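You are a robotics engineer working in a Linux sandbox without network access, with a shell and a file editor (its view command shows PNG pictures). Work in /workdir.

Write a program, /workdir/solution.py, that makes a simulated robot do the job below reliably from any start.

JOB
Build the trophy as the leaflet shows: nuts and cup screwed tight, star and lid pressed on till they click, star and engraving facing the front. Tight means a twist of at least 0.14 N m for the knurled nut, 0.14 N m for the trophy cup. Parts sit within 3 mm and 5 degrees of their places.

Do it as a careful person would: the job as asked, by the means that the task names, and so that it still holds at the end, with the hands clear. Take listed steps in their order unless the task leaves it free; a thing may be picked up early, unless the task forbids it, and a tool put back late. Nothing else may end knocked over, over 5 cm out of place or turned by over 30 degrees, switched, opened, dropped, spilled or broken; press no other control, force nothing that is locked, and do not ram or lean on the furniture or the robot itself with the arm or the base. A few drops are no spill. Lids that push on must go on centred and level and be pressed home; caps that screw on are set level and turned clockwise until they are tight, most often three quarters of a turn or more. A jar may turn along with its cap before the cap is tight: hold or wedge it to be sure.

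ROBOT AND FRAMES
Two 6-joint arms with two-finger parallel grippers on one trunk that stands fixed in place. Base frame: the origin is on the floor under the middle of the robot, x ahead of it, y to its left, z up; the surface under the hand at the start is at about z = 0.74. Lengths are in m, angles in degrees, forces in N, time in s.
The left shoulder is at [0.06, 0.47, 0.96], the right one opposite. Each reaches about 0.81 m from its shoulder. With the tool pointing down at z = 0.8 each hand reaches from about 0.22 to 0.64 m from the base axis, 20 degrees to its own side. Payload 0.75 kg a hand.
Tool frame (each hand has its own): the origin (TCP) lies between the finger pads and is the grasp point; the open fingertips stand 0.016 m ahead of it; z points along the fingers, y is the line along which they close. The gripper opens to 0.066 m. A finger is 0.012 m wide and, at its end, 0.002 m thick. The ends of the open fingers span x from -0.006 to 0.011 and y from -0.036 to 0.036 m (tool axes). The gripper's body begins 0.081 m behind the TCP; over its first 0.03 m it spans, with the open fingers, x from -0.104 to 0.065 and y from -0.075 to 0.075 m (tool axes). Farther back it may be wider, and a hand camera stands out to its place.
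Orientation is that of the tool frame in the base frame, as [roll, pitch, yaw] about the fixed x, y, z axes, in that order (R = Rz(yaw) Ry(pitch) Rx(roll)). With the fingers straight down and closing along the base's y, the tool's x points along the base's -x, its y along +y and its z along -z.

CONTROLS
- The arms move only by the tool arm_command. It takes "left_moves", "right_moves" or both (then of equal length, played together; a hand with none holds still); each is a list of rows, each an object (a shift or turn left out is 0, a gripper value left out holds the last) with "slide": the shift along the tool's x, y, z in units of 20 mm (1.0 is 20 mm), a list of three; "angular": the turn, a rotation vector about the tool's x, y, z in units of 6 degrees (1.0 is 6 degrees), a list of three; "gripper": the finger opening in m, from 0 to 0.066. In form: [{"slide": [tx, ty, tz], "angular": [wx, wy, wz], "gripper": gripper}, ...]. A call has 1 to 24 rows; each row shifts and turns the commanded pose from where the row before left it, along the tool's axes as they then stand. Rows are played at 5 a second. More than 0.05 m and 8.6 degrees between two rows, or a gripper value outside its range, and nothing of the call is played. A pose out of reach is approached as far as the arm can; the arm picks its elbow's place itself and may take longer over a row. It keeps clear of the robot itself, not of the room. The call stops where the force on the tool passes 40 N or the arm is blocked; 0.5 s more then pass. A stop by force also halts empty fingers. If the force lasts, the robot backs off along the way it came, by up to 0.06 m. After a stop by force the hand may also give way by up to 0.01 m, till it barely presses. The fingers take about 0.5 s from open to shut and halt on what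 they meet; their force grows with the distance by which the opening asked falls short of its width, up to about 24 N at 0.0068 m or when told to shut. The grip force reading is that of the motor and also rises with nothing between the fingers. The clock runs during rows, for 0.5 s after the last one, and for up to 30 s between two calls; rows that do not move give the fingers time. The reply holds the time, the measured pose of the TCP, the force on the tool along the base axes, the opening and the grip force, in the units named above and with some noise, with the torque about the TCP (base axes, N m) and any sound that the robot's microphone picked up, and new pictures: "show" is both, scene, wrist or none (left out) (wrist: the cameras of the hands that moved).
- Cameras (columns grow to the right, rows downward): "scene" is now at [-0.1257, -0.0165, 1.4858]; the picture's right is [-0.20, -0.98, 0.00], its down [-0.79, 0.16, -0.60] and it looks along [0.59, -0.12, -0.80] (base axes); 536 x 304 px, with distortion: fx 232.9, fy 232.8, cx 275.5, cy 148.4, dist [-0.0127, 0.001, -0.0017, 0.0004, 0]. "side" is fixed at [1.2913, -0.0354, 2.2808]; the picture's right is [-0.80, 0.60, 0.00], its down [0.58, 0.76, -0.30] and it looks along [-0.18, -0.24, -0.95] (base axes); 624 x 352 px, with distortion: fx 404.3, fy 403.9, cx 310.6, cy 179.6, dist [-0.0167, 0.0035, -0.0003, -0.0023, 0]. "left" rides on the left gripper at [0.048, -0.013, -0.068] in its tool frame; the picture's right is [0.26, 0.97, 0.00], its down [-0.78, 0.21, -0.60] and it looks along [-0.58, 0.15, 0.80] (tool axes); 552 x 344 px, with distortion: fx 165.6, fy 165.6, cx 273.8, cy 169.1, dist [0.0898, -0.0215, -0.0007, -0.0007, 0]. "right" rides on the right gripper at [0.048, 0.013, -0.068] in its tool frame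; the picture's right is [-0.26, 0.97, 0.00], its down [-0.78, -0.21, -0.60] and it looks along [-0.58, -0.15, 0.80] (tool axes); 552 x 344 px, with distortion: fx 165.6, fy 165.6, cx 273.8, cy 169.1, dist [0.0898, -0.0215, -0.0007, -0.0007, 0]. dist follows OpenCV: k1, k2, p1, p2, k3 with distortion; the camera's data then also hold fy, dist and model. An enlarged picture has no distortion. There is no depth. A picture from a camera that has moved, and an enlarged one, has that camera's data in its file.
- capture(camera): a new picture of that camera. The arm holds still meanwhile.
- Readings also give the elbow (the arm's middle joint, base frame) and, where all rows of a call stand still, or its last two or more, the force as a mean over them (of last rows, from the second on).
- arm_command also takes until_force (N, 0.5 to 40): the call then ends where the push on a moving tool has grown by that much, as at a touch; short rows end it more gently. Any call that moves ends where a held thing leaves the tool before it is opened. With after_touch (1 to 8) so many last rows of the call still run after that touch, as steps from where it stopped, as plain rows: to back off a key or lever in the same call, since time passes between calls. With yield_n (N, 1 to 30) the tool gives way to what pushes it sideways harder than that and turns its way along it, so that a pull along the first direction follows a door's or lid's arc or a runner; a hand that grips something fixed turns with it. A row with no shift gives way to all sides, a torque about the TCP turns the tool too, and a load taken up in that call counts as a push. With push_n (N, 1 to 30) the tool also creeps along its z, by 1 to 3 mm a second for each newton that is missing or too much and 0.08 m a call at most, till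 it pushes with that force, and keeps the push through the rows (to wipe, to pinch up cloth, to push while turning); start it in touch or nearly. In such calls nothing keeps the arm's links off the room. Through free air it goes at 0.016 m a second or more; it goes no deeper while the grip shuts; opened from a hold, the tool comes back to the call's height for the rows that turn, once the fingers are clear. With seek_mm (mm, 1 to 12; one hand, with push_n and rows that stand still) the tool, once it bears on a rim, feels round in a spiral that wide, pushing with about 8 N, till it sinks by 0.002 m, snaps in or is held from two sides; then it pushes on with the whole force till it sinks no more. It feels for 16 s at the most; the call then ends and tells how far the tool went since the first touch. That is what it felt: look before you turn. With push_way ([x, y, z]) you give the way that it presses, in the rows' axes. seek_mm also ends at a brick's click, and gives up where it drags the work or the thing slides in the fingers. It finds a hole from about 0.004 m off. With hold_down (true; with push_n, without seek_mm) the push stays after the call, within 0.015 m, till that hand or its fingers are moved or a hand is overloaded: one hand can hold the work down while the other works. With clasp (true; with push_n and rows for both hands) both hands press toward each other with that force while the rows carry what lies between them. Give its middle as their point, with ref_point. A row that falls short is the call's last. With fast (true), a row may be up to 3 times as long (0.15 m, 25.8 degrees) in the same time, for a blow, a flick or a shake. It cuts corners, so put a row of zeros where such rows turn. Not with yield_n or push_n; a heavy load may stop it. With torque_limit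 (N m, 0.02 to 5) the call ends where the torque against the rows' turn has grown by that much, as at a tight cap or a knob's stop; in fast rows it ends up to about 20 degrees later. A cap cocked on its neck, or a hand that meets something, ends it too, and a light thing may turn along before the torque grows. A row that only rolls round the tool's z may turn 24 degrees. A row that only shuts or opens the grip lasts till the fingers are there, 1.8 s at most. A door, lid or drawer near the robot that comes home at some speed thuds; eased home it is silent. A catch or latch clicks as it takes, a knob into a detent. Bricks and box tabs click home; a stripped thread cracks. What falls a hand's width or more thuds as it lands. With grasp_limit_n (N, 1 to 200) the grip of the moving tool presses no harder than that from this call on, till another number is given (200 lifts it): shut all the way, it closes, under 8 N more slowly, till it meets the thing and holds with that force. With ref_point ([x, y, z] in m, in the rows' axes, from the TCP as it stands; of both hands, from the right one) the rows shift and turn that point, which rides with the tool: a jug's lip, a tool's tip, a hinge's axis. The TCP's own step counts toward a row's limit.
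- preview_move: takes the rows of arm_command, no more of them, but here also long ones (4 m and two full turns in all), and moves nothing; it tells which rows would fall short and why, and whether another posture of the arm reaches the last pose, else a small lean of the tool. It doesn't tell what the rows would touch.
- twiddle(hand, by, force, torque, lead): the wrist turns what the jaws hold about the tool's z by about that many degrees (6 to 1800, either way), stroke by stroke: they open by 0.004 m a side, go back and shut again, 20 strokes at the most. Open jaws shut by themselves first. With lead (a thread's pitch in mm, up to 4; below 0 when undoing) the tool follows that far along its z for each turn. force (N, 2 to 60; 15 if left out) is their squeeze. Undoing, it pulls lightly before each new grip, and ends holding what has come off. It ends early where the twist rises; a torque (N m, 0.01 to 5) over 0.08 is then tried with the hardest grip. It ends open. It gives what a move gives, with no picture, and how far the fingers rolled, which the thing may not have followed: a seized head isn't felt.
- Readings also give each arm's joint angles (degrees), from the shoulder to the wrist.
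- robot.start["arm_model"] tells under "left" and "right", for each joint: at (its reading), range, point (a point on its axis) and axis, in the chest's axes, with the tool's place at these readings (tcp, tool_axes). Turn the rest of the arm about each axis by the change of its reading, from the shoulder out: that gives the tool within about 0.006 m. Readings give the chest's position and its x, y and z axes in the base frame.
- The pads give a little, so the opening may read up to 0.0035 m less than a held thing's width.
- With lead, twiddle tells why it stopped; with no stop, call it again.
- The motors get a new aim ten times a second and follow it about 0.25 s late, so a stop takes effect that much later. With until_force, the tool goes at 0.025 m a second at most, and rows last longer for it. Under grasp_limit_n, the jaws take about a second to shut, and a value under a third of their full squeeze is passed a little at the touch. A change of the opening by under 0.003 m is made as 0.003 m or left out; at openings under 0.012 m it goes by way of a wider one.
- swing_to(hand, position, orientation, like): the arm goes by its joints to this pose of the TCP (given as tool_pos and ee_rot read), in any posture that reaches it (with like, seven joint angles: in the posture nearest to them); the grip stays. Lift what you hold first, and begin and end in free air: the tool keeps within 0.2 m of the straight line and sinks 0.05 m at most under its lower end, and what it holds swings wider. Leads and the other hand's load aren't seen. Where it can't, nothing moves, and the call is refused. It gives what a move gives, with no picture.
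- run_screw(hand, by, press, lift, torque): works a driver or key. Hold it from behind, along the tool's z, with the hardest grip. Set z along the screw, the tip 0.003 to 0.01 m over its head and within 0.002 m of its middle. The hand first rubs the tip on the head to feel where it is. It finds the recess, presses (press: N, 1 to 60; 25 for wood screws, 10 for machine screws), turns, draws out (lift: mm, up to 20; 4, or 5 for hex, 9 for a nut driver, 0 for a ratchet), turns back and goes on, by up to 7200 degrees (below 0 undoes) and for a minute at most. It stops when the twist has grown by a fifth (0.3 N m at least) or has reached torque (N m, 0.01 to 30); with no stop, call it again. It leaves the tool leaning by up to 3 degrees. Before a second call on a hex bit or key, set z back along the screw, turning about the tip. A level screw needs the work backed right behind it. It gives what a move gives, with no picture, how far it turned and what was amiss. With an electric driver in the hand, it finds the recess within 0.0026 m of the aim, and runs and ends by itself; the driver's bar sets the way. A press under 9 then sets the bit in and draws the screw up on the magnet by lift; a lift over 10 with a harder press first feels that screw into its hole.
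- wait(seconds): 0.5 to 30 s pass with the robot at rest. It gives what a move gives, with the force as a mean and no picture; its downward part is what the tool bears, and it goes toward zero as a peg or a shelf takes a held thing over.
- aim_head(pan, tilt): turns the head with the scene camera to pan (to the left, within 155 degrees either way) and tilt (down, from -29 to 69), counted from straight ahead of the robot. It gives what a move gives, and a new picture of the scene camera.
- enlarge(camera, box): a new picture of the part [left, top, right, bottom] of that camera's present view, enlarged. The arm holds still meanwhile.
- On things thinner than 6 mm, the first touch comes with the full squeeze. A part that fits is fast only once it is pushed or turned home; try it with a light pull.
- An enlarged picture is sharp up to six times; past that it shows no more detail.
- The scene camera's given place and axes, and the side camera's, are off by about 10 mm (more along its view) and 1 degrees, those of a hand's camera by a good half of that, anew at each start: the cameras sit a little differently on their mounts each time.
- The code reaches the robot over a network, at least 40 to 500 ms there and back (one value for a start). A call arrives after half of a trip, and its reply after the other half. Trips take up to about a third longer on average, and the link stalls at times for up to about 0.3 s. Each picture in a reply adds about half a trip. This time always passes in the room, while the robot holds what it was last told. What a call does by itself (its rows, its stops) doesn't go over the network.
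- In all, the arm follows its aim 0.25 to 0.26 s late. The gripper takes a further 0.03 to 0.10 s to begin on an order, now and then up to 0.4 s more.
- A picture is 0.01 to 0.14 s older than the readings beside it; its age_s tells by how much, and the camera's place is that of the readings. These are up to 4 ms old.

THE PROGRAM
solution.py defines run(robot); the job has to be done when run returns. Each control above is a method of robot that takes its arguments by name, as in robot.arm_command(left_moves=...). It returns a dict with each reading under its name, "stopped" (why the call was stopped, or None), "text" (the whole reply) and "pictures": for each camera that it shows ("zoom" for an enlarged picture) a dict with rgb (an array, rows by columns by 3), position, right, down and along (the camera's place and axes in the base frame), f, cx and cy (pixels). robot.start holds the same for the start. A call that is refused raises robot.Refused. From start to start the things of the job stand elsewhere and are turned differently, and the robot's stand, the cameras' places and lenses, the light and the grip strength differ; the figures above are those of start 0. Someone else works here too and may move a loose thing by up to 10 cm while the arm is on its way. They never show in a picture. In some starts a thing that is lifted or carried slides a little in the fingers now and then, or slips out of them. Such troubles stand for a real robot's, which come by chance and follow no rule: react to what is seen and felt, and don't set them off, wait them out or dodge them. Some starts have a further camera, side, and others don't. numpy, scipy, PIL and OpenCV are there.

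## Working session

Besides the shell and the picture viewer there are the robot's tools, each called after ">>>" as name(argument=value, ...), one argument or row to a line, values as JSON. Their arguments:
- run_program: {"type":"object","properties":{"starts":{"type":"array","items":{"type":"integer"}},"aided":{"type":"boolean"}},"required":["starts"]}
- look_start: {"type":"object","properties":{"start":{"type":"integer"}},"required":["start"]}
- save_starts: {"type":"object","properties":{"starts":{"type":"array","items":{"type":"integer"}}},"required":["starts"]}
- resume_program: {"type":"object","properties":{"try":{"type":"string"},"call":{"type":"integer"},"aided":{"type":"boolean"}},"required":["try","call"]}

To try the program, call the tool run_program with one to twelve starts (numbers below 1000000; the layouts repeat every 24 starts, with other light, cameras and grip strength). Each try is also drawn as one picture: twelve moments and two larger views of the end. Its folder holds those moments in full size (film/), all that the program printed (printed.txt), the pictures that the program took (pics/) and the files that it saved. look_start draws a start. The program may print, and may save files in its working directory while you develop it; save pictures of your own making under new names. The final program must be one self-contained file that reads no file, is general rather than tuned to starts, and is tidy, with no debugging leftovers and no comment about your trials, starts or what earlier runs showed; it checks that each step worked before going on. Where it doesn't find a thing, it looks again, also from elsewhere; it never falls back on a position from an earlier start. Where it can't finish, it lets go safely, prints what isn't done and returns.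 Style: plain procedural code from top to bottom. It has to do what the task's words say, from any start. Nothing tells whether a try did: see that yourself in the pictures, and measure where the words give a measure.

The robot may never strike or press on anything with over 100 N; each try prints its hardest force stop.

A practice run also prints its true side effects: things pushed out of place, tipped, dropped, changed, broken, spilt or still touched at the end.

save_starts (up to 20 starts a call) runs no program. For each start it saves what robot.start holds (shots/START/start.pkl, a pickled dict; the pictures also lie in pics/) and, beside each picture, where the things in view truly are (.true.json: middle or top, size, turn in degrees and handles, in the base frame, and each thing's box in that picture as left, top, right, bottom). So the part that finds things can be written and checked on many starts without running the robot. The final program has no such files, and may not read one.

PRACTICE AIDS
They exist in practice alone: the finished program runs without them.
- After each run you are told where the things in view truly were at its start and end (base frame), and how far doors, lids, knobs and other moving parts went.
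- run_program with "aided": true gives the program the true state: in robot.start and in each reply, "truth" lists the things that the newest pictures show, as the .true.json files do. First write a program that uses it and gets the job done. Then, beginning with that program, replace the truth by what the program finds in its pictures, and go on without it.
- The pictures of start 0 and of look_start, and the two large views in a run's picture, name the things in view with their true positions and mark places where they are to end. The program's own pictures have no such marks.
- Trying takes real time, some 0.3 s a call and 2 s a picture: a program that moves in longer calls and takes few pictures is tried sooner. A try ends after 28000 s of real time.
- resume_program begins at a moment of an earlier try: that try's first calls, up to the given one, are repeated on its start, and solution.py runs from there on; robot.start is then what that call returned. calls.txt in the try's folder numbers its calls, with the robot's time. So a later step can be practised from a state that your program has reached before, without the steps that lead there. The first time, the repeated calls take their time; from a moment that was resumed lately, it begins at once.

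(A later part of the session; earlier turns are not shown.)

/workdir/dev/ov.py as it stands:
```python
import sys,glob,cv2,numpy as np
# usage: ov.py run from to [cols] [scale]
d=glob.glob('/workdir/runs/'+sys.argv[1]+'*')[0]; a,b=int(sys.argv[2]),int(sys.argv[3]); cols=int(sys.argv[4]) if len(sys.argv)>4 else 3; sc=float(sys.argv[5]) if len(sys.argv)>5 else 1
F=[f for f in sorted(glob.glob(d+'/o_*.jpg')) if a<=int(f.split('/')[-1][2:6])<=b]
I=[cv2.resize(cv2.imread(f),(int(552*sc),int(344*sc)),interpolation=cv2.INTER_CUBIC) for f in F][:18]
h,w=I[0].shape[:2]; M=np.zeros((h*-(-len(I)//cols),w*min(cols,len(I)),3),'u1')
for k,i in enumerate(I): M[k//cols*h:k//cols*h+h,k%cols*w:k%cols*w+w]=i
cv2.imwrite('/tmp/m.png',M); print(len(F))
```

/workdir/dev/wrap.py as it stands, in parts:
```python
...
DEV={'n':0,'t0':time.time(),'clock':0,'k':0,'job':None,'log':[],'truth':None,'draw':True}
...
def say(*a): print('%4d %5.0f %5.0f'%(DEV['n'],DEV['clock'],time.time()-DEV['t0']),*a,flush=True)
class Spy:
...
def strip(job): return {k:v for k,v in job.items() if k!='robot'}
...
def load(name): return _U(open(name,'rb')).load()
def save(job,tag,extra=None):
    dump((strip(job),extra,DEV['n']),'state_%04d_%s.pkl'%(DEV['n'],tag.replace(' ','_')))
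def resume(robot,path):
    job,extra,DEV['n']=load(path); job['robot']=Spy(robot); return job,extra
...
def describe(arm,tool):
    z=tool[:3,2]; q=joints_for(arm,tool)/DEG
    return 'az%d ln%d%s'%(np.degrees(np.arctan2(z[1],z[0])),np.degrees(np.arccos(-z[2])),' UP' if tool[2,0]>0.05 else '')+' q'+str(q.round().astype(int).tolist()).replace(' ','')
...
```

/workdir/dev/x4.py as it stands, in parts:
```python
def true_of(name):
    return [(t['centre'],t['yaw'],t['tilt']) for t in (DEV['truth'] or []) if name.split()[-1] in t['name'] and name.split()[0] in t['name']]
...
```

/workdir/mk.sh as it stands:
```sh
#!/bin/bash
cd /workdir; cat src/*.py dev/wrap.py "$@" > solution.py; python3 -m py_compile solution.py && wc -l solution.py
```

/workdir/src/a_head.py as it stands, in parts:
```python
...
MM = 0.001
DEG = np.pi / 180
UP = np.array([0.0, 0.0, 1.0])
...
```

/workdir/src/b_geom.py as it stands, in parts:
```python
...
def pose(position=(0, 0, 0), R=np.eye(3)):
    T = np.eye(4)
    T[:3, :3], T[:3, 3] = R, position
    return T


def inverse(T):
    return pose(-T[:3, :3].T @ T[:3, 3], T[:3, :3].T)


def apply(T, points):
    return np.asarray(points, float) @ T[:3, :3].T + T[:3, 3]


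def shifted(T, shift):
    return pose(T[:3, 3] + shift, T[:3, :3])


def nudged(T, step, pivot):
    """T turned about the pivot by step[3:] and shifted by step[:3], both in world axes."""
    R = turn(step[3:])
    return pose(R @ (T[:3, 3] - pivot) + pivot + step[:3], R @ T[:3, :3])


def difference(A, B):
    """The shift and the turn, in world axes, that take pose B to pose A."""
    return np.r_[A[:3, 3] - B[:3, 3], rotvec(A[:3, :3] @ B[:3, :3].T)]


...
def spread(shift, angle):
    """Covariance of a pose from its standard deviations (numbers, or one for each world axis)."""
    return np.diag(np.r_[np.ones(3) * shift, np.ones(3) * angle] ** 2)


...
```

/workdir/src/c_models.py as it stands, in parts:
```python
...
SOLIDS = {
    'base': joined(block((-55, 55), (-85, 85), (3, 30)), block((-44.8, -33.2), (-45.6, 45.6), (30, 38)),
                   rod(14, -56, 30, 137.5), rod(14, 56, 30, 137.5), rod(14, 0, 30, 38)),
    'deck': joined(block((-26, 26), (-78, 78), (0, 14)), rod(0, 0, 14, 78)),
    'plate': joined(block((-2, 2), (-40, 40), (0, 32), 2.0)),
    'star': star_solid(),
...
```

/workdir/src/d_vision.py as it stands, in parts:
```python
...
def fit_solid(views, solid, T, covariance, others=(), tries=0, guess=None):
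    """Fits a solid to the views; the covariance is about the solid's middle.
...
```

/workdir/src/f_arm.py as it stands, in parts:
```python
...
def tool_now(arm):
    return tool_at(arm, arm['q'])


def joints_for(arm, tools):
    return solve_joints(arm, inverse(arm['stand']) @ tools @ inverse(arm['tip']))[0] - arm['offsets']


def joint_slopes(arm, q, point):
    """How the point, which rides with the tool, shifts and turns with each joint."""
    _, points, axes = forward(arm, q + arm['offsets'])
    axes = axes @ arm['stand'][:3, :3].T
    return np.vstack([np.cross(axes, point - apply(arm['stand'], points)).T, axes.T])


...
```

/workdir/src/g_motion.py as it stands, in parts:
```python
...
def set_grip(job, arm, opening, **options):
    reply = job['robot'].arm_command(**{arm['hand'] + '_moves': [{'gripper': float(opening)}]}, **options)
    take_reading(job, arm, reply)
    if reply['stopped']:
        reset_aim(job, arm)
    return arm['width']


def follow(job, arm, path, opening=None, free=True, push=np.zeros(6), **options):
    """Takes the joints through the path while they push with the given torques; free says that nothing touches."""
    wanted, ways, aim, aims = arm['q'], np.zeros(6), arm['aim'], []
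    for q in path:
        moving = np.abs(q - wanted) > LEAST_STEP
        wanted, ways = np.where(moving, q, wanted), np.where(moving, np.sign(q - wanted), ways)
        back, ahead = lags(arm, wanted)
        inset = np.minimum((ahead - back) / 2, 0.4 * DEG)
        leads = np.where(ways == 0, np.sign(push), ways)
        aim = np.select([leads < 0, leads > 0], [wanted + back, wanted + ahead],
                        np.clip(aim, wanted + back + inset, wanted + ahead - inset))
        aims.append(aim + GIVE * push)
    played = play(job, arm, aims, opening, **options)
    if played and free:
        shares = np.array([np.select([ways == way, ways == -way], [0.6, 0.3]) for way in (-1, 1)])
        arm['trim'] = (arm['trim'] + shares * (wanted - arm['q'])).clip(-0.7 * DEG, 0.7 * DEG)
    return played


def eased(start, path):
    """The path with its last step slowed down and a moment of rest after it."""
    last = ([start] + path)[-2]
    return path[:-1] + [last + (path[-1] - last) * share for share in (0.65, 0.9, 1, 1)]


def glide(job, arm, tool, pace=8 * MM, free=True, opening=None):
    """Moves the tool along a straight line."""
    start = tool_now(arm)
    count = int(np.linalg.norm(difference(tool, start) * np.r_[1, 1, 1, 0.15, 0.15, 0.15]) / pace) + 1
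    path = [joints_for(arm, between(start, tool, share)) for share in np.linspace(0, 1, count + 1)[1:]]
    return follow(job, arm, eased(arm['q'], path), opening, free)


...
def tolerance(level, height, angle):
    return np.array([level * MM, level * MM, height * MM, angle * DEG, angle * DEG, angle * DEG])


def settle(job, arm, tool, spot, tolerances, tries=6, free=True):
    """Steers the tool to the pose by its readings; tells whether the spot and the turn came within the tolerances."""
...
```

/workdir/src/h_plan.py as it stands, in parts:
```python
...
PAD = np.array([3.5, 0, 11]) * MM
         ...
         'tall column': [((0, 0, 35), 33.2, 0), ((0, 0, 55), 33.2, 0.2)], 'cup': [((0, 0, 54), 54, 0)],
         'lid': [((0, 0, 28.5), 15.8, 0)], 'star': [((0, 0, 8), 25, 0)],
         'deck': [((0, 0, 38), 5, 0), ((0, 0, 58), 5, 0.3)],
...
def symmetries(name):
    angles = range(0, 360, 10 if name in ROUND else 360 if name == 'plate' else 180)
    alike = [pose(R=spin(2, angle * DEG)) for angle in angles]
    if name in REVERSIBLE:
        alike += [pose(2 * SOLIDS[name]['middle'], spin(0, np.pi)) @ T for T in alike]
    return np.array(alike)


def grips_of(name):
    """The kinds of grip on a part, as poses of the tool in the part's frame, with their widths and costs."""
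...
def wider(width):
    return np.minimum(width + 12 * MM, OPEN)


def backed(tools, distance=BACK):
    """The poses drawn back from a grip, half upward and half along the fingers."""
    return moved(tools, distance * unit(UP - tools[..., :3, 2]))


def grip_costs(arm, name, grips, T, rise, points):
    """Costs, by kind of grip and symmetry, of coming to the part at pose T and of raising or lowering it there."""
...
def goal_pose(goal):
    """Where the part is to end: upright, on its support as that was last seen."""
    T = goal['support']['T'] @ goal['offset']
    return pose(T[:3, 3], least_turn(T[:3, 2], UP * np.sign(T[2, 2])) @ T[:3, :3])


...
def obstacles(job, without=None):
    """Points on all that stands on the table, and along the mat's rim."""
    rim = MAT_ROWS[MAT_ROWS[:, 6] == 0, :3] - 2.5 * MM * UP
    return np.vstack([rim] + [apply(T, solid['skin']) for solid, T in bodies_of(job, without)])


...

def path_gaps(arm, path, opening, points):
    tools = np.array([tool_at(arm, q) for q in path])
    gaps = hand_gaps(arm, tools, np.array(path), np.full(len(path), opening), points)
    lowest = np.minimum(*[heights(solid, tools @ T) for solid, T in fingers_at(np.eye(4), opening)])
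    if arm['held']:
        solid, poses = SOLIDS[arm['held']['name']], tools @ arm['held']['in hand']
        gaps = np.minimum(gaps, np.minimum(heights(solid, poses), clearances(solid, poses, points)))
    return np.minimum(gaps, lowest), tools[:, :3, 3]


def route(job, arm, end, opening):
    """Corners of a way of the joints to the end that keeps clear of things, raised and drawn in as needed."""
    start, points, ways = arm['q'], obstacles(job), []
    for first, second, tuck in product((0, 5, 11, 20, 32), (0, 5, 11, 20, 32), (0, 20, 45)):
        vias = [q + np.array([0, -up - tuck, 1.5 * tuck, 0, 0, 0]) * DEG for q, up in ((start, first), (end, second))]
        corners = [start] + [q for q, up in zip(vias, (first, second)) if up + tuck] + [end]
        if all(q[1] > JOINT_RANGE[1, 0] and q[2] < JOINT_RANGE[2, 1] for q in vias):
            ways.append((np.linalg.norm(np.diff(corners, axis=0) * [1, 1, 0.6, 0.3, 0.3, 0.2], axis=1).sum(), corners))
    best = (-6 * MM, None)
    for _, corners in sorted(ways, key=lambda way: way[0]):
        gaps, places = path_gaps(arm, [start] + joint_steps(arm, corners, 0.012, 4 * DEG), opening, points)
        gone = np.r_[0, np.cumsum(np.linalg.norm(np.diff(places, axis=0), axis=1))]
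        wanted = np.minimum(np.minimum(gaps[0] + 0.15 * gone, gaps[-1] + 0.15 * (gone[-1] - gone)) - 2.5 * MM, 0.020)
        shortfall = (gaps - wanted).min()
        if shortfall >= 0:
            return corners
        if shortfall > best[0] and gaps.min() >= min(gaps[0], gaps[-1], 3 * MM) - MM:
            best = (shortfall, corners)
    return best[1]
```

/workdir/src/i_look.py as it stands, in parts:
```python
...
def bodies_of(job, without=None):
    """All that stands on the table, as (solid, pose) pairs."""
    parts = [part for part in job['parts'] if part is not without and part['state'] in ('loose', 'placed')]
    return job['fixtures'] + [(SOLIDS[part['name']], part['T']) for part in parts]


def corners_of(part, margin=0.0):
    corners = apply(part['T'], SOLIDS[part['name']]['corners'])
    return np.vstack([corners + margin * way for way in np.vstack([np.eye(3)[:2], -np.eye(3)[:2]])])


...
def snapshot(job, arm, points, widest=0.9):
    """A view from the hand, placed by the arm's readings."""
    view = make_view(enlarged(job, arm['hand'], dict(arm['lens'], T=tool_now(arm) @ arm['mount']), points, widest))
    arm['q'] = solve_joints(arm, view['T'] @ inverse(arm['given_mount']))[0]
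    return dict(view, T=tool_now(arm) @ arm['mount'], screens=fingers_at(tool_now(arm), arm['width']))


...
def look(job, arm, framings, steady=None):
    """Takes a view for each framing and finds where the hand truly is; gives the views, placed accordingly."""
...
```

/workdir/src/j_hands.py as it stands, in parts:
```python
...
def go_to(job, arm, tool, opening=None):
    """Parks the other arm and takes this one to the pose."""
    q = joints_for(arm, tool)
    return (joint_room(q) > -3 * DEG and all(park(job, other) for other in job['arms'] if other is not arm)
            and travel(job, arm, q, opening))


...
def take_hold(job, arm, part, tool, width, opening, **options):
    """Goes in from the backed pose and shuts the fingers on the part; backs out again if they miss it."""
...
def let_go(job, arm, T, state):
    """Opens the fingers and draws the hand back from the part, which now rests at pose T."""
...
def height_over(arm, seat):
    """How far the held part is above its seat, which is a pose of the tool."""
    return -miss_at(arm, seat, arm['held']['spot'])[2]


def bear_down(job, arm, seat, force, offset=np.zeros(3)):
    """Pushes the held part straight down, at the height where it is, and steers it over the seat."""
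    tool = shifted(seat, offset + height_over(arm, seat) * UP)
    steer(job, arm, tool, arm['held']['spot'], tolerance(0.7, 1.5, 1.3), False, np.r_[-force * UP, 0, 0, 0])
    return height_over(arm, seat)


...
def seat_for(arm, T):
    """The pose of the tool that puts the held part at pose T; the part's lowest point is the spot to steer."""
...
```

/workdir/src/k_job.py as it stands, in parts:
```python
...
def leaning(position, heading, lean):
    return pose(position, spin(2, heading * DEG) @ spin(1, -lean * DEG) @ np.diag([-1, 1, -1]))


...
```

View /tmp/m.png

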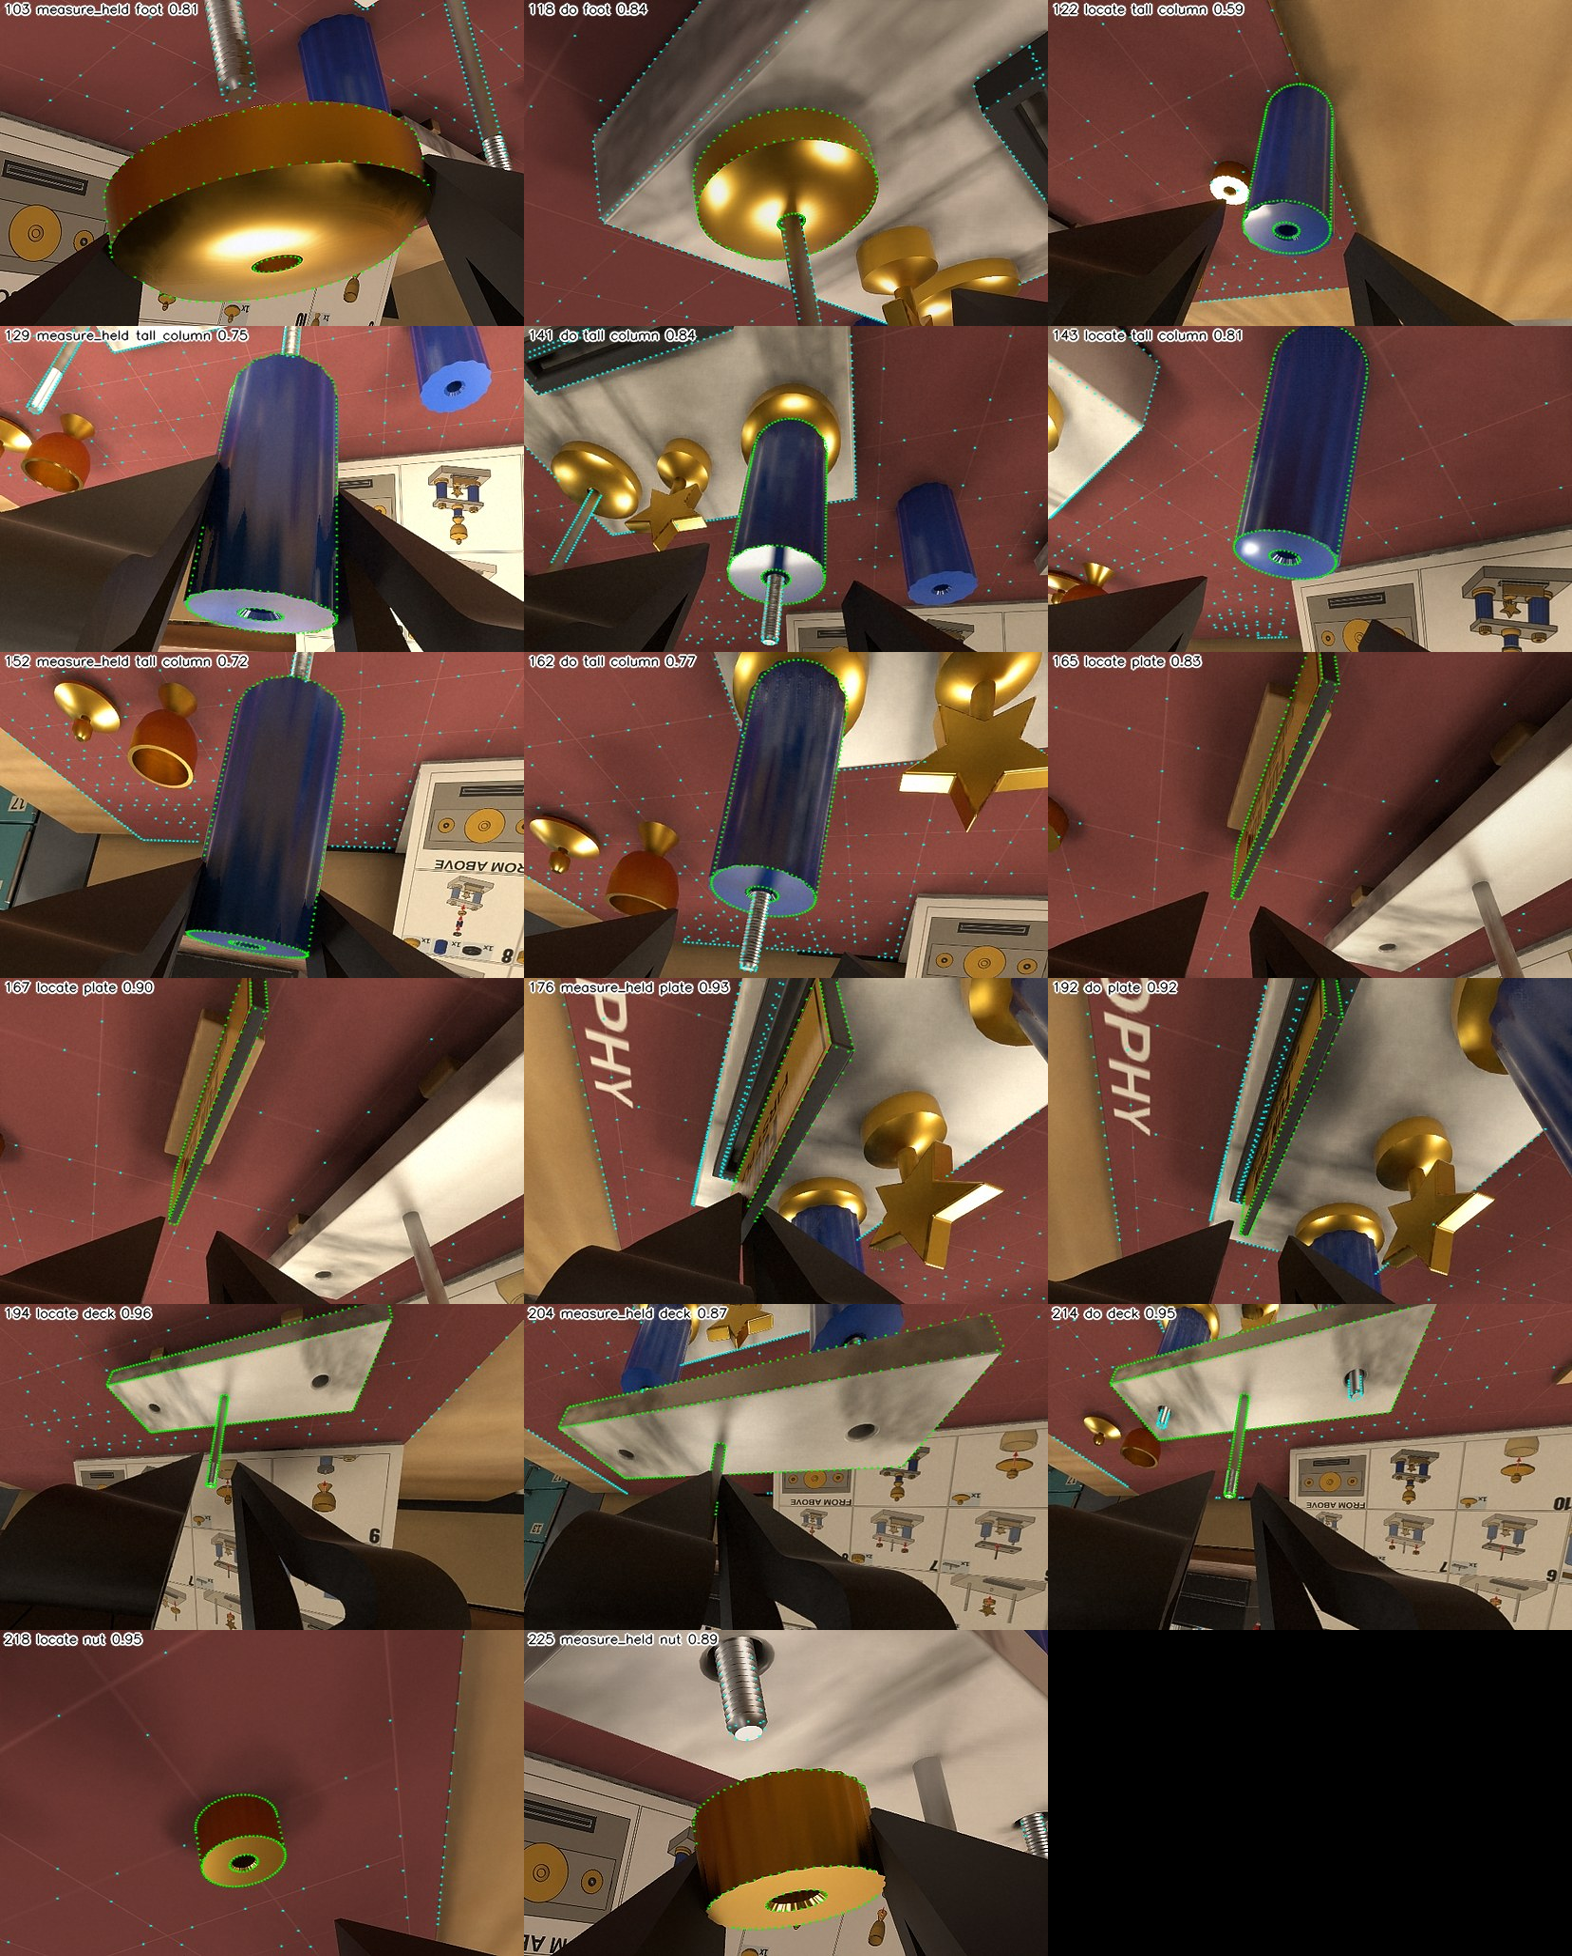

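```bash
cd /workdir; cat > dev/ed.py <<'EOF'
def sub(f,a,b):
    f='/workdir/'+f; s=open(f).read(); assert s.count(a)==1,(f,a,s.count(a)); open(f,'w').write(s.replace(a,b))
def put(f,name,text):
    """replace top-level function `name` by text"""
    import re
    f='/workdir/'+f; s=open(f).read(); a=s.index('def %s('%name); m=re.search(r'\n\n\n(?=\S)|\n\n\n$',s[a:]); b=a+m.end() if m else len(s)
    open(f,'w').write(s[:a]+(text.strip('\n')+'\n\n\n' if text else '')+s[b:])
def add(f,text):
    f='/workdir/'+f; s=open(f).read().rstrip('\n'); open(f,'w').write(s+'\n\n\n'+text.strip('\n')+'\n\n\n')
EOF
cd dev; python3 - <<'EOF'
from ed import *
sub('src/h_plan.py',"    best = (-6 * MM, None)\n","    best = (-np.inf, None)\n")
sub('src/h_plan.py',"""        shortfall = (gaps - wanted).min()
        if shortfall >= 0:
            return corners
        if shortfall > best[0] and gaps.min() >= min(gaps[0], gaps[-1], 3 * MM) - MM:
            best = (shortfall, corners)
""","""        shortfalls = np.minimum(gaps - wanted, 0) / np.maximum(wanted, 3 * MM)
        if shortfalls.min() == 0:
            return corners
        merit = shortfalls.min() + 0.1 * shortfalls.sum()
        if merit > best[0] + 0.03 and gaps.min() >= min(gaps[0], gaps[-1], 3 * MM) - MM:
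            best = (merit, corners)
""")
sub('src/h_plan.py',"'star': [((0, 0, 8), 25, 0)]","'star': [((0, 0, 9.5), 25, 0)]")
sub('src/h_plan.py',"def path_gaps(",'''def plan_stroke(job, part):
    """The hand and the grip with which the upright part can be turned farthest clockwise; None if there is none."""
    name, points, options = part['name'], obstacles(job, part), []
    grips, alike = grips_of(name), symmetries(name)[:36]
    for arm in job['arms']:
        costs = grip_costs(arm, name, grips, part['T'], 0, points)[:, :36]
        q = joints_for(arm, part['T'] @ alike[None] @ grips['tools'][:, None])
        costs[np.abs(q - np.roll(q, 1, axis=1)).max(2) > 35 * DEG] = np.inf
        for steps in range(3, 13):
            worst = np.max([np.roll(costs, step, axis=1) for step in range(steps + 1)], axis=0)
            totals = worst + grips['costs'][:, None] + 12 / steps + 0.5 * arm['parked']
            kind, first = np.unravel_index(totals.argmin(), totals.shape)
            options.append({'cost': totals.min(), 'arm': arm, 'grip': alike[first] @ grips['tools'][kind],
                            'width': grips['widths'][kind], 'angle': steps * 10 * DEG})
    best = min(options, key=lambda option: option['cost'])
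    return best if np.isfinite(best['cost']) else None


def path_gaps(''')
add('src/j_hands.py','''
def swivel(job, arm, tool, axis, angle, force=0.0, opening=None, **options):
    """Takes the hand from the pose round the upright axis through the point, pushing down; gives the angle made."""
    before = tool_now(arm)
    shares = np.linspace(0, 1, int(abs(angle) / (5 * DEG)) + 2)[1:]
    path = eased(arm['q'], [joints_for(arm, nudged(tool, np.r_[0, 0, 0, share * angle * UP], axis)) for share in shares])
    push = np.array([joint_slopes(arm, q, axis).T @ np.r_[-force * UP, 0, 0, 0] for q in path])
    played = follow(job, arm, path, opening, False, push, **options)
    return played, difference(tool_now(arm), before)[5]
''')
sub('src/g_motion.py',"    for q in path:\n        moving","    for q, push in zip(path, np.broadcast_to(push, (len(path), 6))):\n        moving")
EOF
cd ..; sed -n '/^def true_of/,/^@guarded/p' dev/x4.py | head -n -1 > dev/xlib.py
cat > dev/x5.py <<'EOF'
@guarded
def run(robot):
    job,(m,seat)=resume(robot,'/workdir/runs/022_start9/state_0229_nut_entered.pkl'); arm,goal,part=m['arm'],m['goal'],m['part']
    def peek():
        snapshot(job,arm,corners_of(dict(part,T=goal_pose(goal)),.02)); say('TRUE',[t for t in true_of('nut') if t[0][2]>.85])
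    for F in (2,4,6): bear_down(job,arm,seat,F)
    peek()
    axis=goal_pose(goal)[:3,3]
    def turn_by(angle,h):
        r=swivel(job,arm,shifted(seat,h*UP),axis,-angle,3,torque_limit=.2)
        h=(tool_now(arm)@part['in hand'])[:3,3]-axis; say('turned',r[0],round(r[1]/DEG),'at',h*1000,'w',arm['wrench']); peek(); return r[0]
    turn_by(50*DEG,height_over(arm,seat))
    T=tool_now(arm)@part['in hand']; h=T[2,3]-axis[2]
    let_go(job,arm,shifted(goal_pose(goal),h*UP),'placed'); save(job,'nut_started',m)
    v=look(job,arm,[corners_of(part,.03)]); fit_solid(v,SOLIDS['nut'],part['T'],spread(2*MM,3*DEG),bodies_of(job,part)); peek()
    s=plan_stroke(job,part); arm=s['arm']; say(arm['hand'],describe(arm,part['T']@s['grip']),s['angle']/DEG,s['cost'])
    go_to(job,arm,backed(part['T']@s['grip']),wider(s['width'])); look(job,arm,[corners_of(part,.05)])
    take_hold(job,arm,part,part['T']@s['grip'],s['width'],wider(s['width']))
    for k in range(10):
        seat=goal_pose(goal)@s['grip']; seat_for(arm,goal_pose(goal))
        if not turn_by(s['angle'],height_over(arm,seat)): break
        h=(tool_now(arm)@part['in hand'])[2,3]-axis[2]; part['T']=shifted(goal_pose(goal),h*UP); tool=part['T']@s['grip']
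        follow(job,arm,[arm['q']],free=False); set_grip(job,arm,wider(s['width']))
        swivel(job,arm,nudged(tool,np.r_[0,0,0,-s['angle']*UP],axis),axis,s['angle'])
        settle(job,arm,tool,PAD,tolerance(1.2,1.3,2),3); part['in hand']=inverse(tool_now(arm))@part['T']; set_grip(job,arm,0)
    save(job,'nut_turned',(m,s))
EOF
./mk.sh dev/xlib.py dev/x5.py; tail -1 runs/022_start9/calls.txt
```

```text
1853 solution.py
229 436.9 s arm_command
```

>>> resume_program(
  try="022_start9",
  call=229,
  aided=true,
)

```text
start 9: the program ran to its end; ended at 619 s after 79 calls; force stops 0; side effects: tr nut1 is still touched; picture: runs/023_start9/film.png
truly, at the start (base frame, m): wide column foot middle [0.448, -0.038, 0.758], turned -70.0 degrees; tall column middle [0.447, 0.266, 0.787], turned -65.0 degrees; wide column foot middle [0.554, -0.15, 0.758], turned -167.0 degrees; tall column middle [0.653, 0.164, 0.787], turned 117.0 degrees; upper deck middle [0.69, 0.325, 0.799], turned -90.0 degrees; small riser middle [0.529, -0.302, 0.759], turned -159.0 degrees; short column middle [0.486, -0.357, 0.768], turned -89.0 degrees; flat collar middle [0.634, -0.39, 0.756], turned -2.0 degrees; engraved plate middle [0.595, 0.335, 0.768], turned -90.0 degrees; knurled nut middle [0.5, 0.285, 0.758], turned -90.0 degrees; knurled nut middle [0.5, -0.215, 0.758], turned -90.0 degrees; star ornament middle [0.415, 0.067, 0.755], turned -93.0 degrees; trophy cup middle [0.695, -0.165, 0.785], turned -90.0 degrees; trophy lid middle [0.685, -0.252, 0.771], turned 147.0 degrees; trophy base middle [0.56, 0.035, 0.821], turned -90.0 degrees
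truly, at the end (base frame, m): wide column foot middle [0.573, 0.091, 0.788], turned -98.0 degrees; tall column middle [0.573, 0.09, 0.829], turned -140.0 degrees; wide column foot middle [0.573, -0.022, 0.788], turned -105.0 degrees; tall column middle [0.573, -0.022, 0.829], turned 145.0 degrees; upper deck middle [0.573, 0.034, 0.903], turned -90.0 degrees; small riser middle [0.529, -0.302, 0.759], turned -159.0 degrees; short column middle [0.486, -0.357, 0.768], turned -89.0 degrees; flat collar middle [0.634, -0.39, 0.756], turned -2.0 degrees; engraved plate middle [0.519, 0.035, 0.798], turned -90.0 degrees; knurled nut middle [0.5, 0.285, 0.758], turned -90.0 degrees; knurled nut middle [0.574, -0.022, 0.889], turned -176.0 degrees; star ornament middle [0.574, 0.034, 0.813], turned 86.0 degrees; trophy cup middle [0.695, -0.165, 0.785], turned -90.0 degrees; trophy lid middle [0.685, -0.252, 0.771], turned 147.0 degrees; trophy base middle [0.56, 0.034, 0.821], turned -90.0 degrees; red job board middle [0.705, 0.035, 0.75], turned -90.0 degrees
.39 -1.72  9.13] w [-19.1  -24.8    3.     0.27  -0.18   0.28]
 267   516  1087 TRUE [([0.574, -0.021, 0.89], -110.0, 0)]
 269   519  1101   set_grip calls 1 t6 36.2 -> 36.0
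 270   523  1106   settle calls 0 t0 True left [-0.5  0.9 -0.8 -0.1 -0.  -0.3]
 271   524  1112   set_grip calls 1 t6 0.0 -> 22.6
 272   530  1159 turned True -80 at [ 0.16 -1.29  9.75] w [-18.6  -24.2    3.1    0.27  -0.11   0.24]
 273   530  1161 TRUE [([0.574, -0.021, 0.89], 179.0, 0)]
 275   533  1175   set_grip calls 1 t7 36.2 -> 36.0
 276   538  1181   settle calls 0 t0 True left [-0.2  0.3 -0.1 -0.1 -0.  -0.4]
 277   539  1186   set_grip calls 1 t5 0.0 -> 22.3
 278   545  1232 turned True -80 at [ 0.16 -0.81 10.46] w [-21.3  -25.2    3.     0.21  -0.28   0.21]
 279   545  1235 TRUE [([0.574, -0.022, 0.889], 107.0, 0)]
 281   548  1252   set_grip calls 1 t9 36.2 -> 36.0
 283   554  1258   steer calls 1 t1 at [-0.4  0.5  1.3  0.5  0.2  0. ] w [-26.8  -14.8   -1.8    0.14  -0.27  -0.24]
 283   554  1258   settle calls 1 t1 True left [-0.4  0.5  1.3  0.5  0.2  0. ]
 284   555  1263   set_grip calls 1 t5 0.0 -> 22.3
 285   563  1322 turned True -80 at [-0.29 -1.43 10.65] w [-20.3  -24.7    3.6    0.25  -0.17   0.26]
 286   563  1325 TRUE [([0.574, -0.022, 0.889], 35.0, 0)]
 288   566  1337   set_grip calls 1 t6 36.2 -> 35.7
 289   570  1341   settle calls 0 t0 True left [ 0.1  0.  -0.2  0.1 -0.4 -0.6]
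 290   572  1347   set_grip calls 1 t6 0.0 -> 22.3
 291   578  1390 turned True -80 at [ 0.9  -0.79 10.71] w [-19.6  -25.3    3.5    0.21  -0.12   0.25]
 292   578  1393 TRUE [([0.574, -0.022, 0.889], -38.0, 0)]
 294   581  1404   set_grip calls 1 t6 36.2 -> 36.0
 295   586  1409   settle calls 0 t0 True left [-0.9  0.   0.6  0.  -0.1 -0.3]
 296   587  1416   set_grip calls 1 t7 0.0 -> 21.7
 297   594  1463 turned True -80 at [-0.14 -1.8  11.17] w [-17.3  -23.1    1.7    0.26  -0.26   0.27]
 298   594  1465 TRUE [([0.574, -0.022, 0.889], -110.0, 0)]
 300   598  1483   set_grip calls 1 t10 36.2 -> 35.7
 301   602  1489   settle calls 0 t0 True left [-0.1  0.6  1.   0.  -0.3 -0.4]
 302   604  1496   set_grip calls 1 t6 0.0 -> 21.7
 303   610  1541 turned True -80 at [-0.18 -1.06 11.93] w [-16.4  -22.2    0.7    0.2   -0.27   0.32]
 304   610  1543 TRUE [([0.574, -0.022, 0.889], 178.0, 0)]
 306   613  1558   set_grip calls 1 t9 36.2 -> 36.5
 307   618  1563   settle calls 0 t0 True left [-0.6  0.  -0.1  0.  -0.1 -0.3]
 308   619  1568   set_grip calls 1 t5 0.0 -> 21.7
 308   619  1568 end
```

```bash
cd /workdir; head -48 runs/023_start9/printed.txt | cut -c1-190; python3 dev/ov.py 023_start9 0 999 2 1.2; ls runs/023_start9/pics | tail -4
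```

```text
 230   438   742   steer calls 1 t8 at [ 0.9 -0.  -0.3 -0.2  0.5  0.2] w [16.8  11.2  10.9  -0.26  0.14  0.18]
 230   438   742   bear_down calls 1 t8 F2 at [ 0.9 -0.   5.9 -0.2  0.5  0.2] w [16.8  11.2  10.9  -0.26  0.14  0.18]
 231   439   749   steer calls 1 t7 at [ 0.9 -0.   0.1 -0.2  0.4  0.3] w [-0.4  -0.2   9.3   0.05 -0.35 -0.11]
 231   439   749   bear_down calls 1 t7 F4 at [ 0.9 -0.   6.  -0.2  0.4  0.3] w [-0.4  -0.2   9.3   0.05 -0.35 -0.11]
 232   440   756   steer calls 1 t8 at [ 0.8 -0.  -0.1 -0.2  0.6  0.4] w [-14.1   -9.5    8.9    0.3   -0.49  -0.18]
 232   440   756   bear_down calls 1 t8 F6 at [ 0.8 -0.   5.9 -0.2  0.6  0.4] w [-14.1   -9.5    8.9    0.3   -0.49  -0.18]
 233   440   760 TRUE [([0.574, -0.021, 0.891], -116.0, 0)]
 234   446   786 turned True -51 at [0.83 0.1  5.91] w [-15.6  -19.9    0.4    0.32  -0.47   0.26]
 235   446   789 TRUE [([0.574, -0.021, 0.891], -168.0, 0)]
 237   448   803   set_grip calls 1 t6 36.6 -> 37.1
 238   451   805   glide calls 1 t3 left [ 0.9 -0.9 -0.1  0.1 -0.1 -0.4]
 239   451   806    reg sh0.96 n81 su3 corr [-0.4 -0.7  0.5 -0.1  0.  -0.1] sd [0.19 0.22 0.34] tries 100 t0.1
 239   451   806    fit run nut sh0.93 n143 su0 moved [-0.5 -0.2  0.5  0.2 -0.1 -0.4] at [-131.1  -55.9  132.7] tilt 0.2 t0.0
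 240   451   807 TRUE [([0.574, -0.021, 0.891], -168.0, 0)]
 240   451   809 right az80 ln44 q[31,55,42,41,57,-63] 80.0 3.5469711536202544
 241   459   816   travel calls 1 t7 right True left [-0.9  1.7  6.3  0.4 -0.7  0.3]
 242   459   818    reg sh0.79 n341 su1 corr [-0.3  0.3 -0.4  0.1  0.1  0.1] sd [0.11 0.13 0.15] tries 100 t0.1
 243   461   821   glide calls 1 t2 left [ 1.1 -0.8 -3.8  0.1  0.2 -0.1]
 244   463   822   steer calls 1 t1 at [-1.5 -0.4 -2.5 -0.4  0.5  0.2] w [18.8  11.   -3.2  -0.16  0.26  0.24]
 245   464   823   steer calls 1 t1 at [-0.2 -0.   0.6  0.5  0.4  0.2] w [ 1.4   1.3  -3.6  -0.16  0.07  0.13]
 245   464   823   settle calls 2 t2 True left [-0.2 -0.   0.6  0.5  0.4  0.2]
 246   466   826   glide calls 1 t3 left [ 0.8  0.9 -0.6  0.1  0.1  0. ]
 246   466   826   settle calls 0 t0 True left [ 0.8  1.  -0.6  0.1  0.1  0. ]
 247   467   831   set_grip calls 1 t5 0.0 -> 22.0
 248   472   865 turned True -80 at [ 0.78 -0.32  6.76] w [-16.5  -23.7    2.9    0.44  -0.19   0.25]
 249   472   867 TRUE [([0.574, -0.021, 0.891], 111.0, 0)]
 251   475   886   set_grip calls 1 t12 36.2 -> 36.0
 252   480   892   settle calls 0 t0 True left [ 0.   0.3  0.   0.  -0.1 -0.3]
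 253   481   897   set_grip calls 1 t5 0.0 -> 22.0
 254   487   937 turned True -79 at [ 0.51 -0.24  7.75] w [-18.5  -23.4    2.9    0.21  -0.14   0.29]
 255   487   939 TRUE [([0.574, -0.021, 0.89], 34.0, 0)]
 257   490   951   set_grip calls 1 t7 36.2 -> 36.0
 258   495   956   settle calls 0 t0 True left [-0.6  0.6 -0.4 -0.1 -0.2 -0.3]
 259   496   962   set_grip calls 1 t6 0.0 -> 22.6
 260   502  1013 turned True -79 at [ 0.06 -1.15  8.54] w [-19.9  -24.8    1.6    0.18  -0.34   0.22]
 261   502  1016 TRUE [([0.574, -0.021, 0.89], -38.0, 0)]
 263   504  1030   set_grip calls 1 t5 36.2 -> 36.0
 264   509  1036   settle calls 0 t0 True left [-0.8  1.  -0.5 -0.1 -0.1 -0.4]
 265   510  1042   set_grip calls 1 t6 0.0 -> 22.6
 266   516  1083 turned True -79 at [-0.39 -1.72  9.13] w [-19.1  -24.8    3.     0.27  -0.18   0.28]
 267   516  1087 TRUE [([0.574, -0.021, 0.89], -110.0, 0)]
 269   519  1101   set_grip calls 1 t6 36.2 -> 36.0
 270   523  1106   settle calls 0 t0 True left [-0.5  0.9 -0.8 -0.1 -0.  -0.3]
 271   524  1112   set_grip calls 1 t6 0.0 -> 22.6
 272   530  1159 turned True -80 at [ 0.16 -1.29  9.75] w [-18.6  -24.2    3.1    0.27  -0.11   0.24]
 273   530  1161 TRUE [([0.574, -0.021, 0.89], 179.0, 0)]
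 275   533  1175   set_grip calls 1 t7 36.2 -> 36.0
 276   538  1181   settle calls 0 t0 True left [-0.2  0.3 -0.1 -0.1 -0.  -0.4]
1
342_zoom.json
342_zoom.png
349_zoom.json
349_zoom.png
```

View /tmp/m.png

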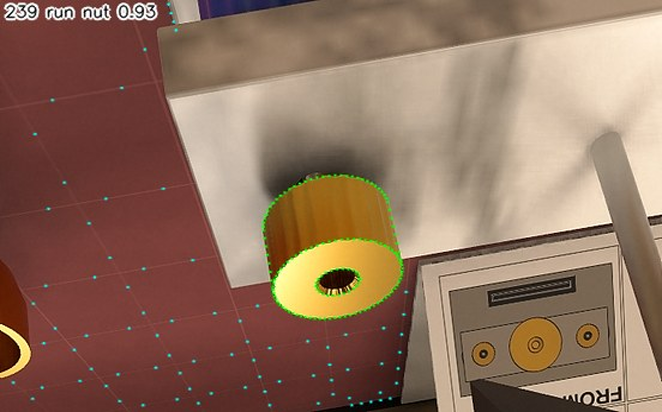

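```bash
cd /workdir
cat > dev/x6.py <<'EOF'
@guarded
def run(robot):
    job,m,_=load('/workdir/runs/023_start9/state_0238_nut_started.pkl'); DEV['n']=238; job['robot']=Spy(robot); arm,goal,part=m['arm'],m['goal'],m['part']
    def peek():
        snapshot(job,arm,corners_of(part,.02)); say('TRUE',[t for t in true_of('nut') if t[0][2]>.85],true_of('base'))
    v=look(job,arm,[corners_of(part,.03)]); part['T']=fit_solid(v,SOLIDS['nut'],part['T'],spread(2*MM,.3*DEG),bodies_of(job,part))['T']
    top=apply(part['T'],[0,0,13*MM]); top[:2]=goal_pose(goal)[:2,3]
    TIP=np.array([7.6,0,16])*MM; R=leaning([0,0,0],50,42)[:3,:3]
    def at(a,r,h): return pose(top+[r*np.cos(a),r*np.sin(a),h]-R@TIP,R)
    say((joints_for(arm,at(0,.008,0))/DEG).round())
    go_to(job,arm,at(0,.008,.025),0.0); look(job,arm,[corners_of(part,.05)])
    glide(job,arm,at(0,.008,.004)); settle(job,arm,at(0,.008,.003),TIP,tolerance(1,1.5,2),3)
    def where(): return ((apply(tool_now(arm),TIP)-top)*1000).round(1)
    a0=0
    for F,r,n,turns in ((3,8,12,.5),(3,8,12,.75),(5,8,12,.75),(5,9,8,.75),(5,9,8,1.75)):
        angles=a0-np.arange(0,int(n*turns)+1)*2*np.pi/n; a0=angles[-1]
        path=[joints_for(arm,at(a,r*MM,0)) for a in angles]
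        push=joint_slopes(arm,path[0],top).T@np.r_[-F*UP,0,0,0]
        follow(job,arm,path,None,False,push); say('crank',F,r,n,turns,'want',np.round([r*np.cos(a0),r*np.sin(a0)],1),'at',where(),arm['wrench']); peek()
    glide(job,arm,shifted(tool_now(arm),.02*UP)); peek()
EOF
./mk.sh dev/xlib.py dev/x6.py; ps aux --sort=-%cpu | head -5 | cut -c1-200; nproc; grep -n '^23[789] ' runs/023_start9/calls.txt; head -3 runs/023_start9/calls.txt
```

```text
1847 solution.py
USER       PID %CPU %MEM    VSZ   RSS TTY      STAT START   TIME COMMAND
root         1  0.2  0.3  65428 13404 ?        S<Ll 07:51   0:34 /process_api --firecracker-init --addr 0.0.0.0:2024 --max-ws-buffer-size 32768 --block-local-connections --log-vsock-port 5002 --contro
root      4449  0.1  0.0      0     0 ?        I    11:06   0:00 [kdamond.0]
root      3125  0.0  0.0      0     0 ?        I    09:33   0:01 [kworker/1:2-events]
2
237:237 448.4 s arm_command
238:238 451.0 s arm_command
239:239 451.3 s enlarge
1 0.9 s swing_to
2 1.9 s swing_to
3 7.3 s arm_command
```

```bash
cd /workdir; python3 - <<'EOF'
s=open('dev/x6.py').read()
a=s.index('    job,m,_=load'); b=s.index('    def peek')
s=s[:a]+"""    job,(m,seat)=resume(robot,'/workdir/runs/022_start9/state_0229_nut_entered.pkl'); arm,goal,part=m['arm'],m['goal'],m['part']
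    axis=goal_pose(goal)[:3,3]
    swivel(job,arm,shifted(seat,height_over(arm,seat)*UP),axis,-50*DEG,3)
    let_go(job,arm,shifted(goal_pose(goal),6.5*MM*UP),'placed')
"""+s[b:]
open('dev/x6.py','w').write(s)
EOF
./mk.sh dev/xlib.py dev/x6.py
```

```text
1850 solution.py
```

>>> resume_program(
  try="022_start9",
  call=229,
  aided=true,
)

```text
start 9: the program ran to its end; ended at 471 s after 21 calls; force stops 0; side effects: none; picture: runs/024_start9/film.png
truly, at the start (base frame, m): wide column foot middle [0.448, -0.038, 0.758], turned -70.0 degrees; tall column middle [0.447, 0.266, 0.787], turned -65.0 degrees; wide column foot middle [0.554, -0.15, 0.758], turned -167.0 degrees; tall column middle [0.653, 0.164, 0.787], turned 117.0 degrees; upper deck middle [0.69, 0.325, 0.799], turned -90.0 degrees; small riser middle [0.529, -0.302, 0.759], turned -159.0 degrees; short column middle [0.486, -0.357, 0.768], turned -89.0 degrees; flat collar middle [0.634, -0.39, 0.756], turned -2.0 degrees; engraved plate middle [0.595, 0.335, 0.768], turned -90.0 degrees; knurled nut middle [0.5, 0.285, 0.758], turned -90.0 degrees; knurled nut middle [0.5, -0.215, 0.758], turned -90.0 degrees; star ornament middle [0.415, 0.067, 0.755], turned -93.0 degrees; trophy cup middle [0.695, -0.165, 0.785], turned -90.0 degrees; trophy lid middle [0.685, -0.252, 0.771], turned 147.0 degrees; trophy base middle [0.56, 0.035, 0.821], turned -90.0 degrees
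truly, at the end (base frame, m): wide column foot middle [0.576, 0.09, 0.788], turned -99.0 degrees; tall column middle [0.577, 0.089, 0.829], turned -141.0 degrees; wide column foot middle [0.574, -0.023, 0.788], turned -106.0 degrees; tall column middle [0.575, -0.023, 0.829], turned 143.0 degrees; upper deck middle [0.575, 0.033, 0.903], turned -91.0 degrees; small riser middle [0.529, -0.302, 0.759], turned -159.0 degrees; short column middle [0.486, -0.357, 0.768], turned -89.0 degrees; flat collar middle [0.634, -0.39, 0.756], turned -2.0 degrees; engraved plate middle [0.52, 0.035, 0.798], turned -91.0 degrees; knurled nut middle [0.5, 0.285, 0.758], turned -90.0 degrees; knurled nut middle [0.574, -0.022, 0.891], turned 145.0 degrees; star ornament middle [0.575, 0.034, 0.813], turned 85.0 degrees; trophy cup middle [0.695, -0.165, 0.785], turned -90.0 degrees; trophy lid middle [0.685, -0.252, 0.771], turned 147.0 degrees; trophy base middle [0.561, 0.034, 0.821], turned -91.0 degrees; red job board middle [0.705, 0.035, 0.75], turned -90.0 degrees
 232   443    41   set_grip calls 1 t5 36.6 -> 36.0
 233   445    43   glide calls 1 t3 left [ 1.2 -0.2  0.5 -0.   0.1 -0.4]
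 234   445    45    reg sh0.95 n81 su2 corr [-0.3 -0.6  0.3 -0.1  0.  -0.1] sd [0.19 0.23 0.33] tries 100 t0.0
 234   445    45    fit run nut sh0.93 n143 su0 moved [-0.7 -0.2  0.7  0.1 -0.  -0. ] at [-131.2  -55.9  132.9] tilt 0.1 t0.0
 234   445    45 [ 38.  47.  54.  14.  39. -19.]
 235   450    50   travel calls 1 t5 right True left [-0.7  0.6 -0.8 -0.1 -0.1 -0.1]
 236   450    51    reg sh0.88 n178 su1 corr [-0.2  0.2 -0.2  0.1  0.   0. ] sd [0.13 0.15 0.16] tries 100 t0.1
 237   452    53   glide calls 1 t2 left [ 0.2  0.3  1.2  0.1 -0.   0. ]
 238   453    54   steer calls 1 t1 at [-0.4  0.4 -0.4 -0.1  0.1 -0.1] w [-7.1  -5.3   2.6  -0.04  0.09  0.05]
 238   453    54   settle calls 1 t1 True left [-0.4  0.4 -0.4 -0.1  0.1 -0.1]
 239   455    63 crank 3 8 12 0.5 want [-8. -0.] at [-4.9 -5.6 -0. ] [-11.5  -11.3    4.7   -0.13  -0.08   0.02]
 240   455    65 TRUE [([0.574, -0.021, 0.891], -178.0, 0)] [([0.56, 0.035, 0.821], -90.0, 0)]
 241   459    84 crank 3 8 12 0.75 want [ 0. -8.] at [-1.5 -4.6 -0.3] [18.9  14.8  -0.3   0.18 -0.2  -0.11]
 242   459    86 TRUE [([0.574, -0.021, 0.891], 162.0, 0)] [([0.56, 0.035, 0.821], -90.0, 0)]
 243   462   103 crank 5 8 12 0.75 want [8. 0.] at [ 2.9  1.3 -3.6] [14.2  13.    4.2  -0.13  0.16  0.  ]
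 244   462   105 TRUE [([0.575, -0.021, 0.891], 160.0, 0)] [([0.56, 0.035, 0.821], -90.0, 0)]
 245   464   124 crank 5 9 8 0.75 want [-0.  9.] at [ 1.8  1.3 -3.7] [-25.9  -23.8    7.     0.19  -0.19  -0.08]
 246   464   127 TRUE [([0.574, -0.021, 0.891], 156.0, 0)] [([0.56, 0.035, 0.821], -90.0, 0)]
 247   468   156 crank 5 9 8 1.75 want [-9. -0.] at [-4.2 -6.2 -0.3] [-15.3  -17.3    4.8    0.21  -0.3   -0.08]
 248   468   157 TRUE [([0.574, -0.022, 0.891], 145.0, 0)] [([0.561, 0.034, 0.821], -91.0, 0)]
 249   471   163   glide calls 1 t5 left [ 0.3 -0.  -0.9  0.  -0.   0.1]
 250   471   164 TRUE [([0.574, -0.022, 0.891], 145.0, 0)] [([0.561, 0.034, 0.821], -91.0, 0)]
 250   471   164 end
```

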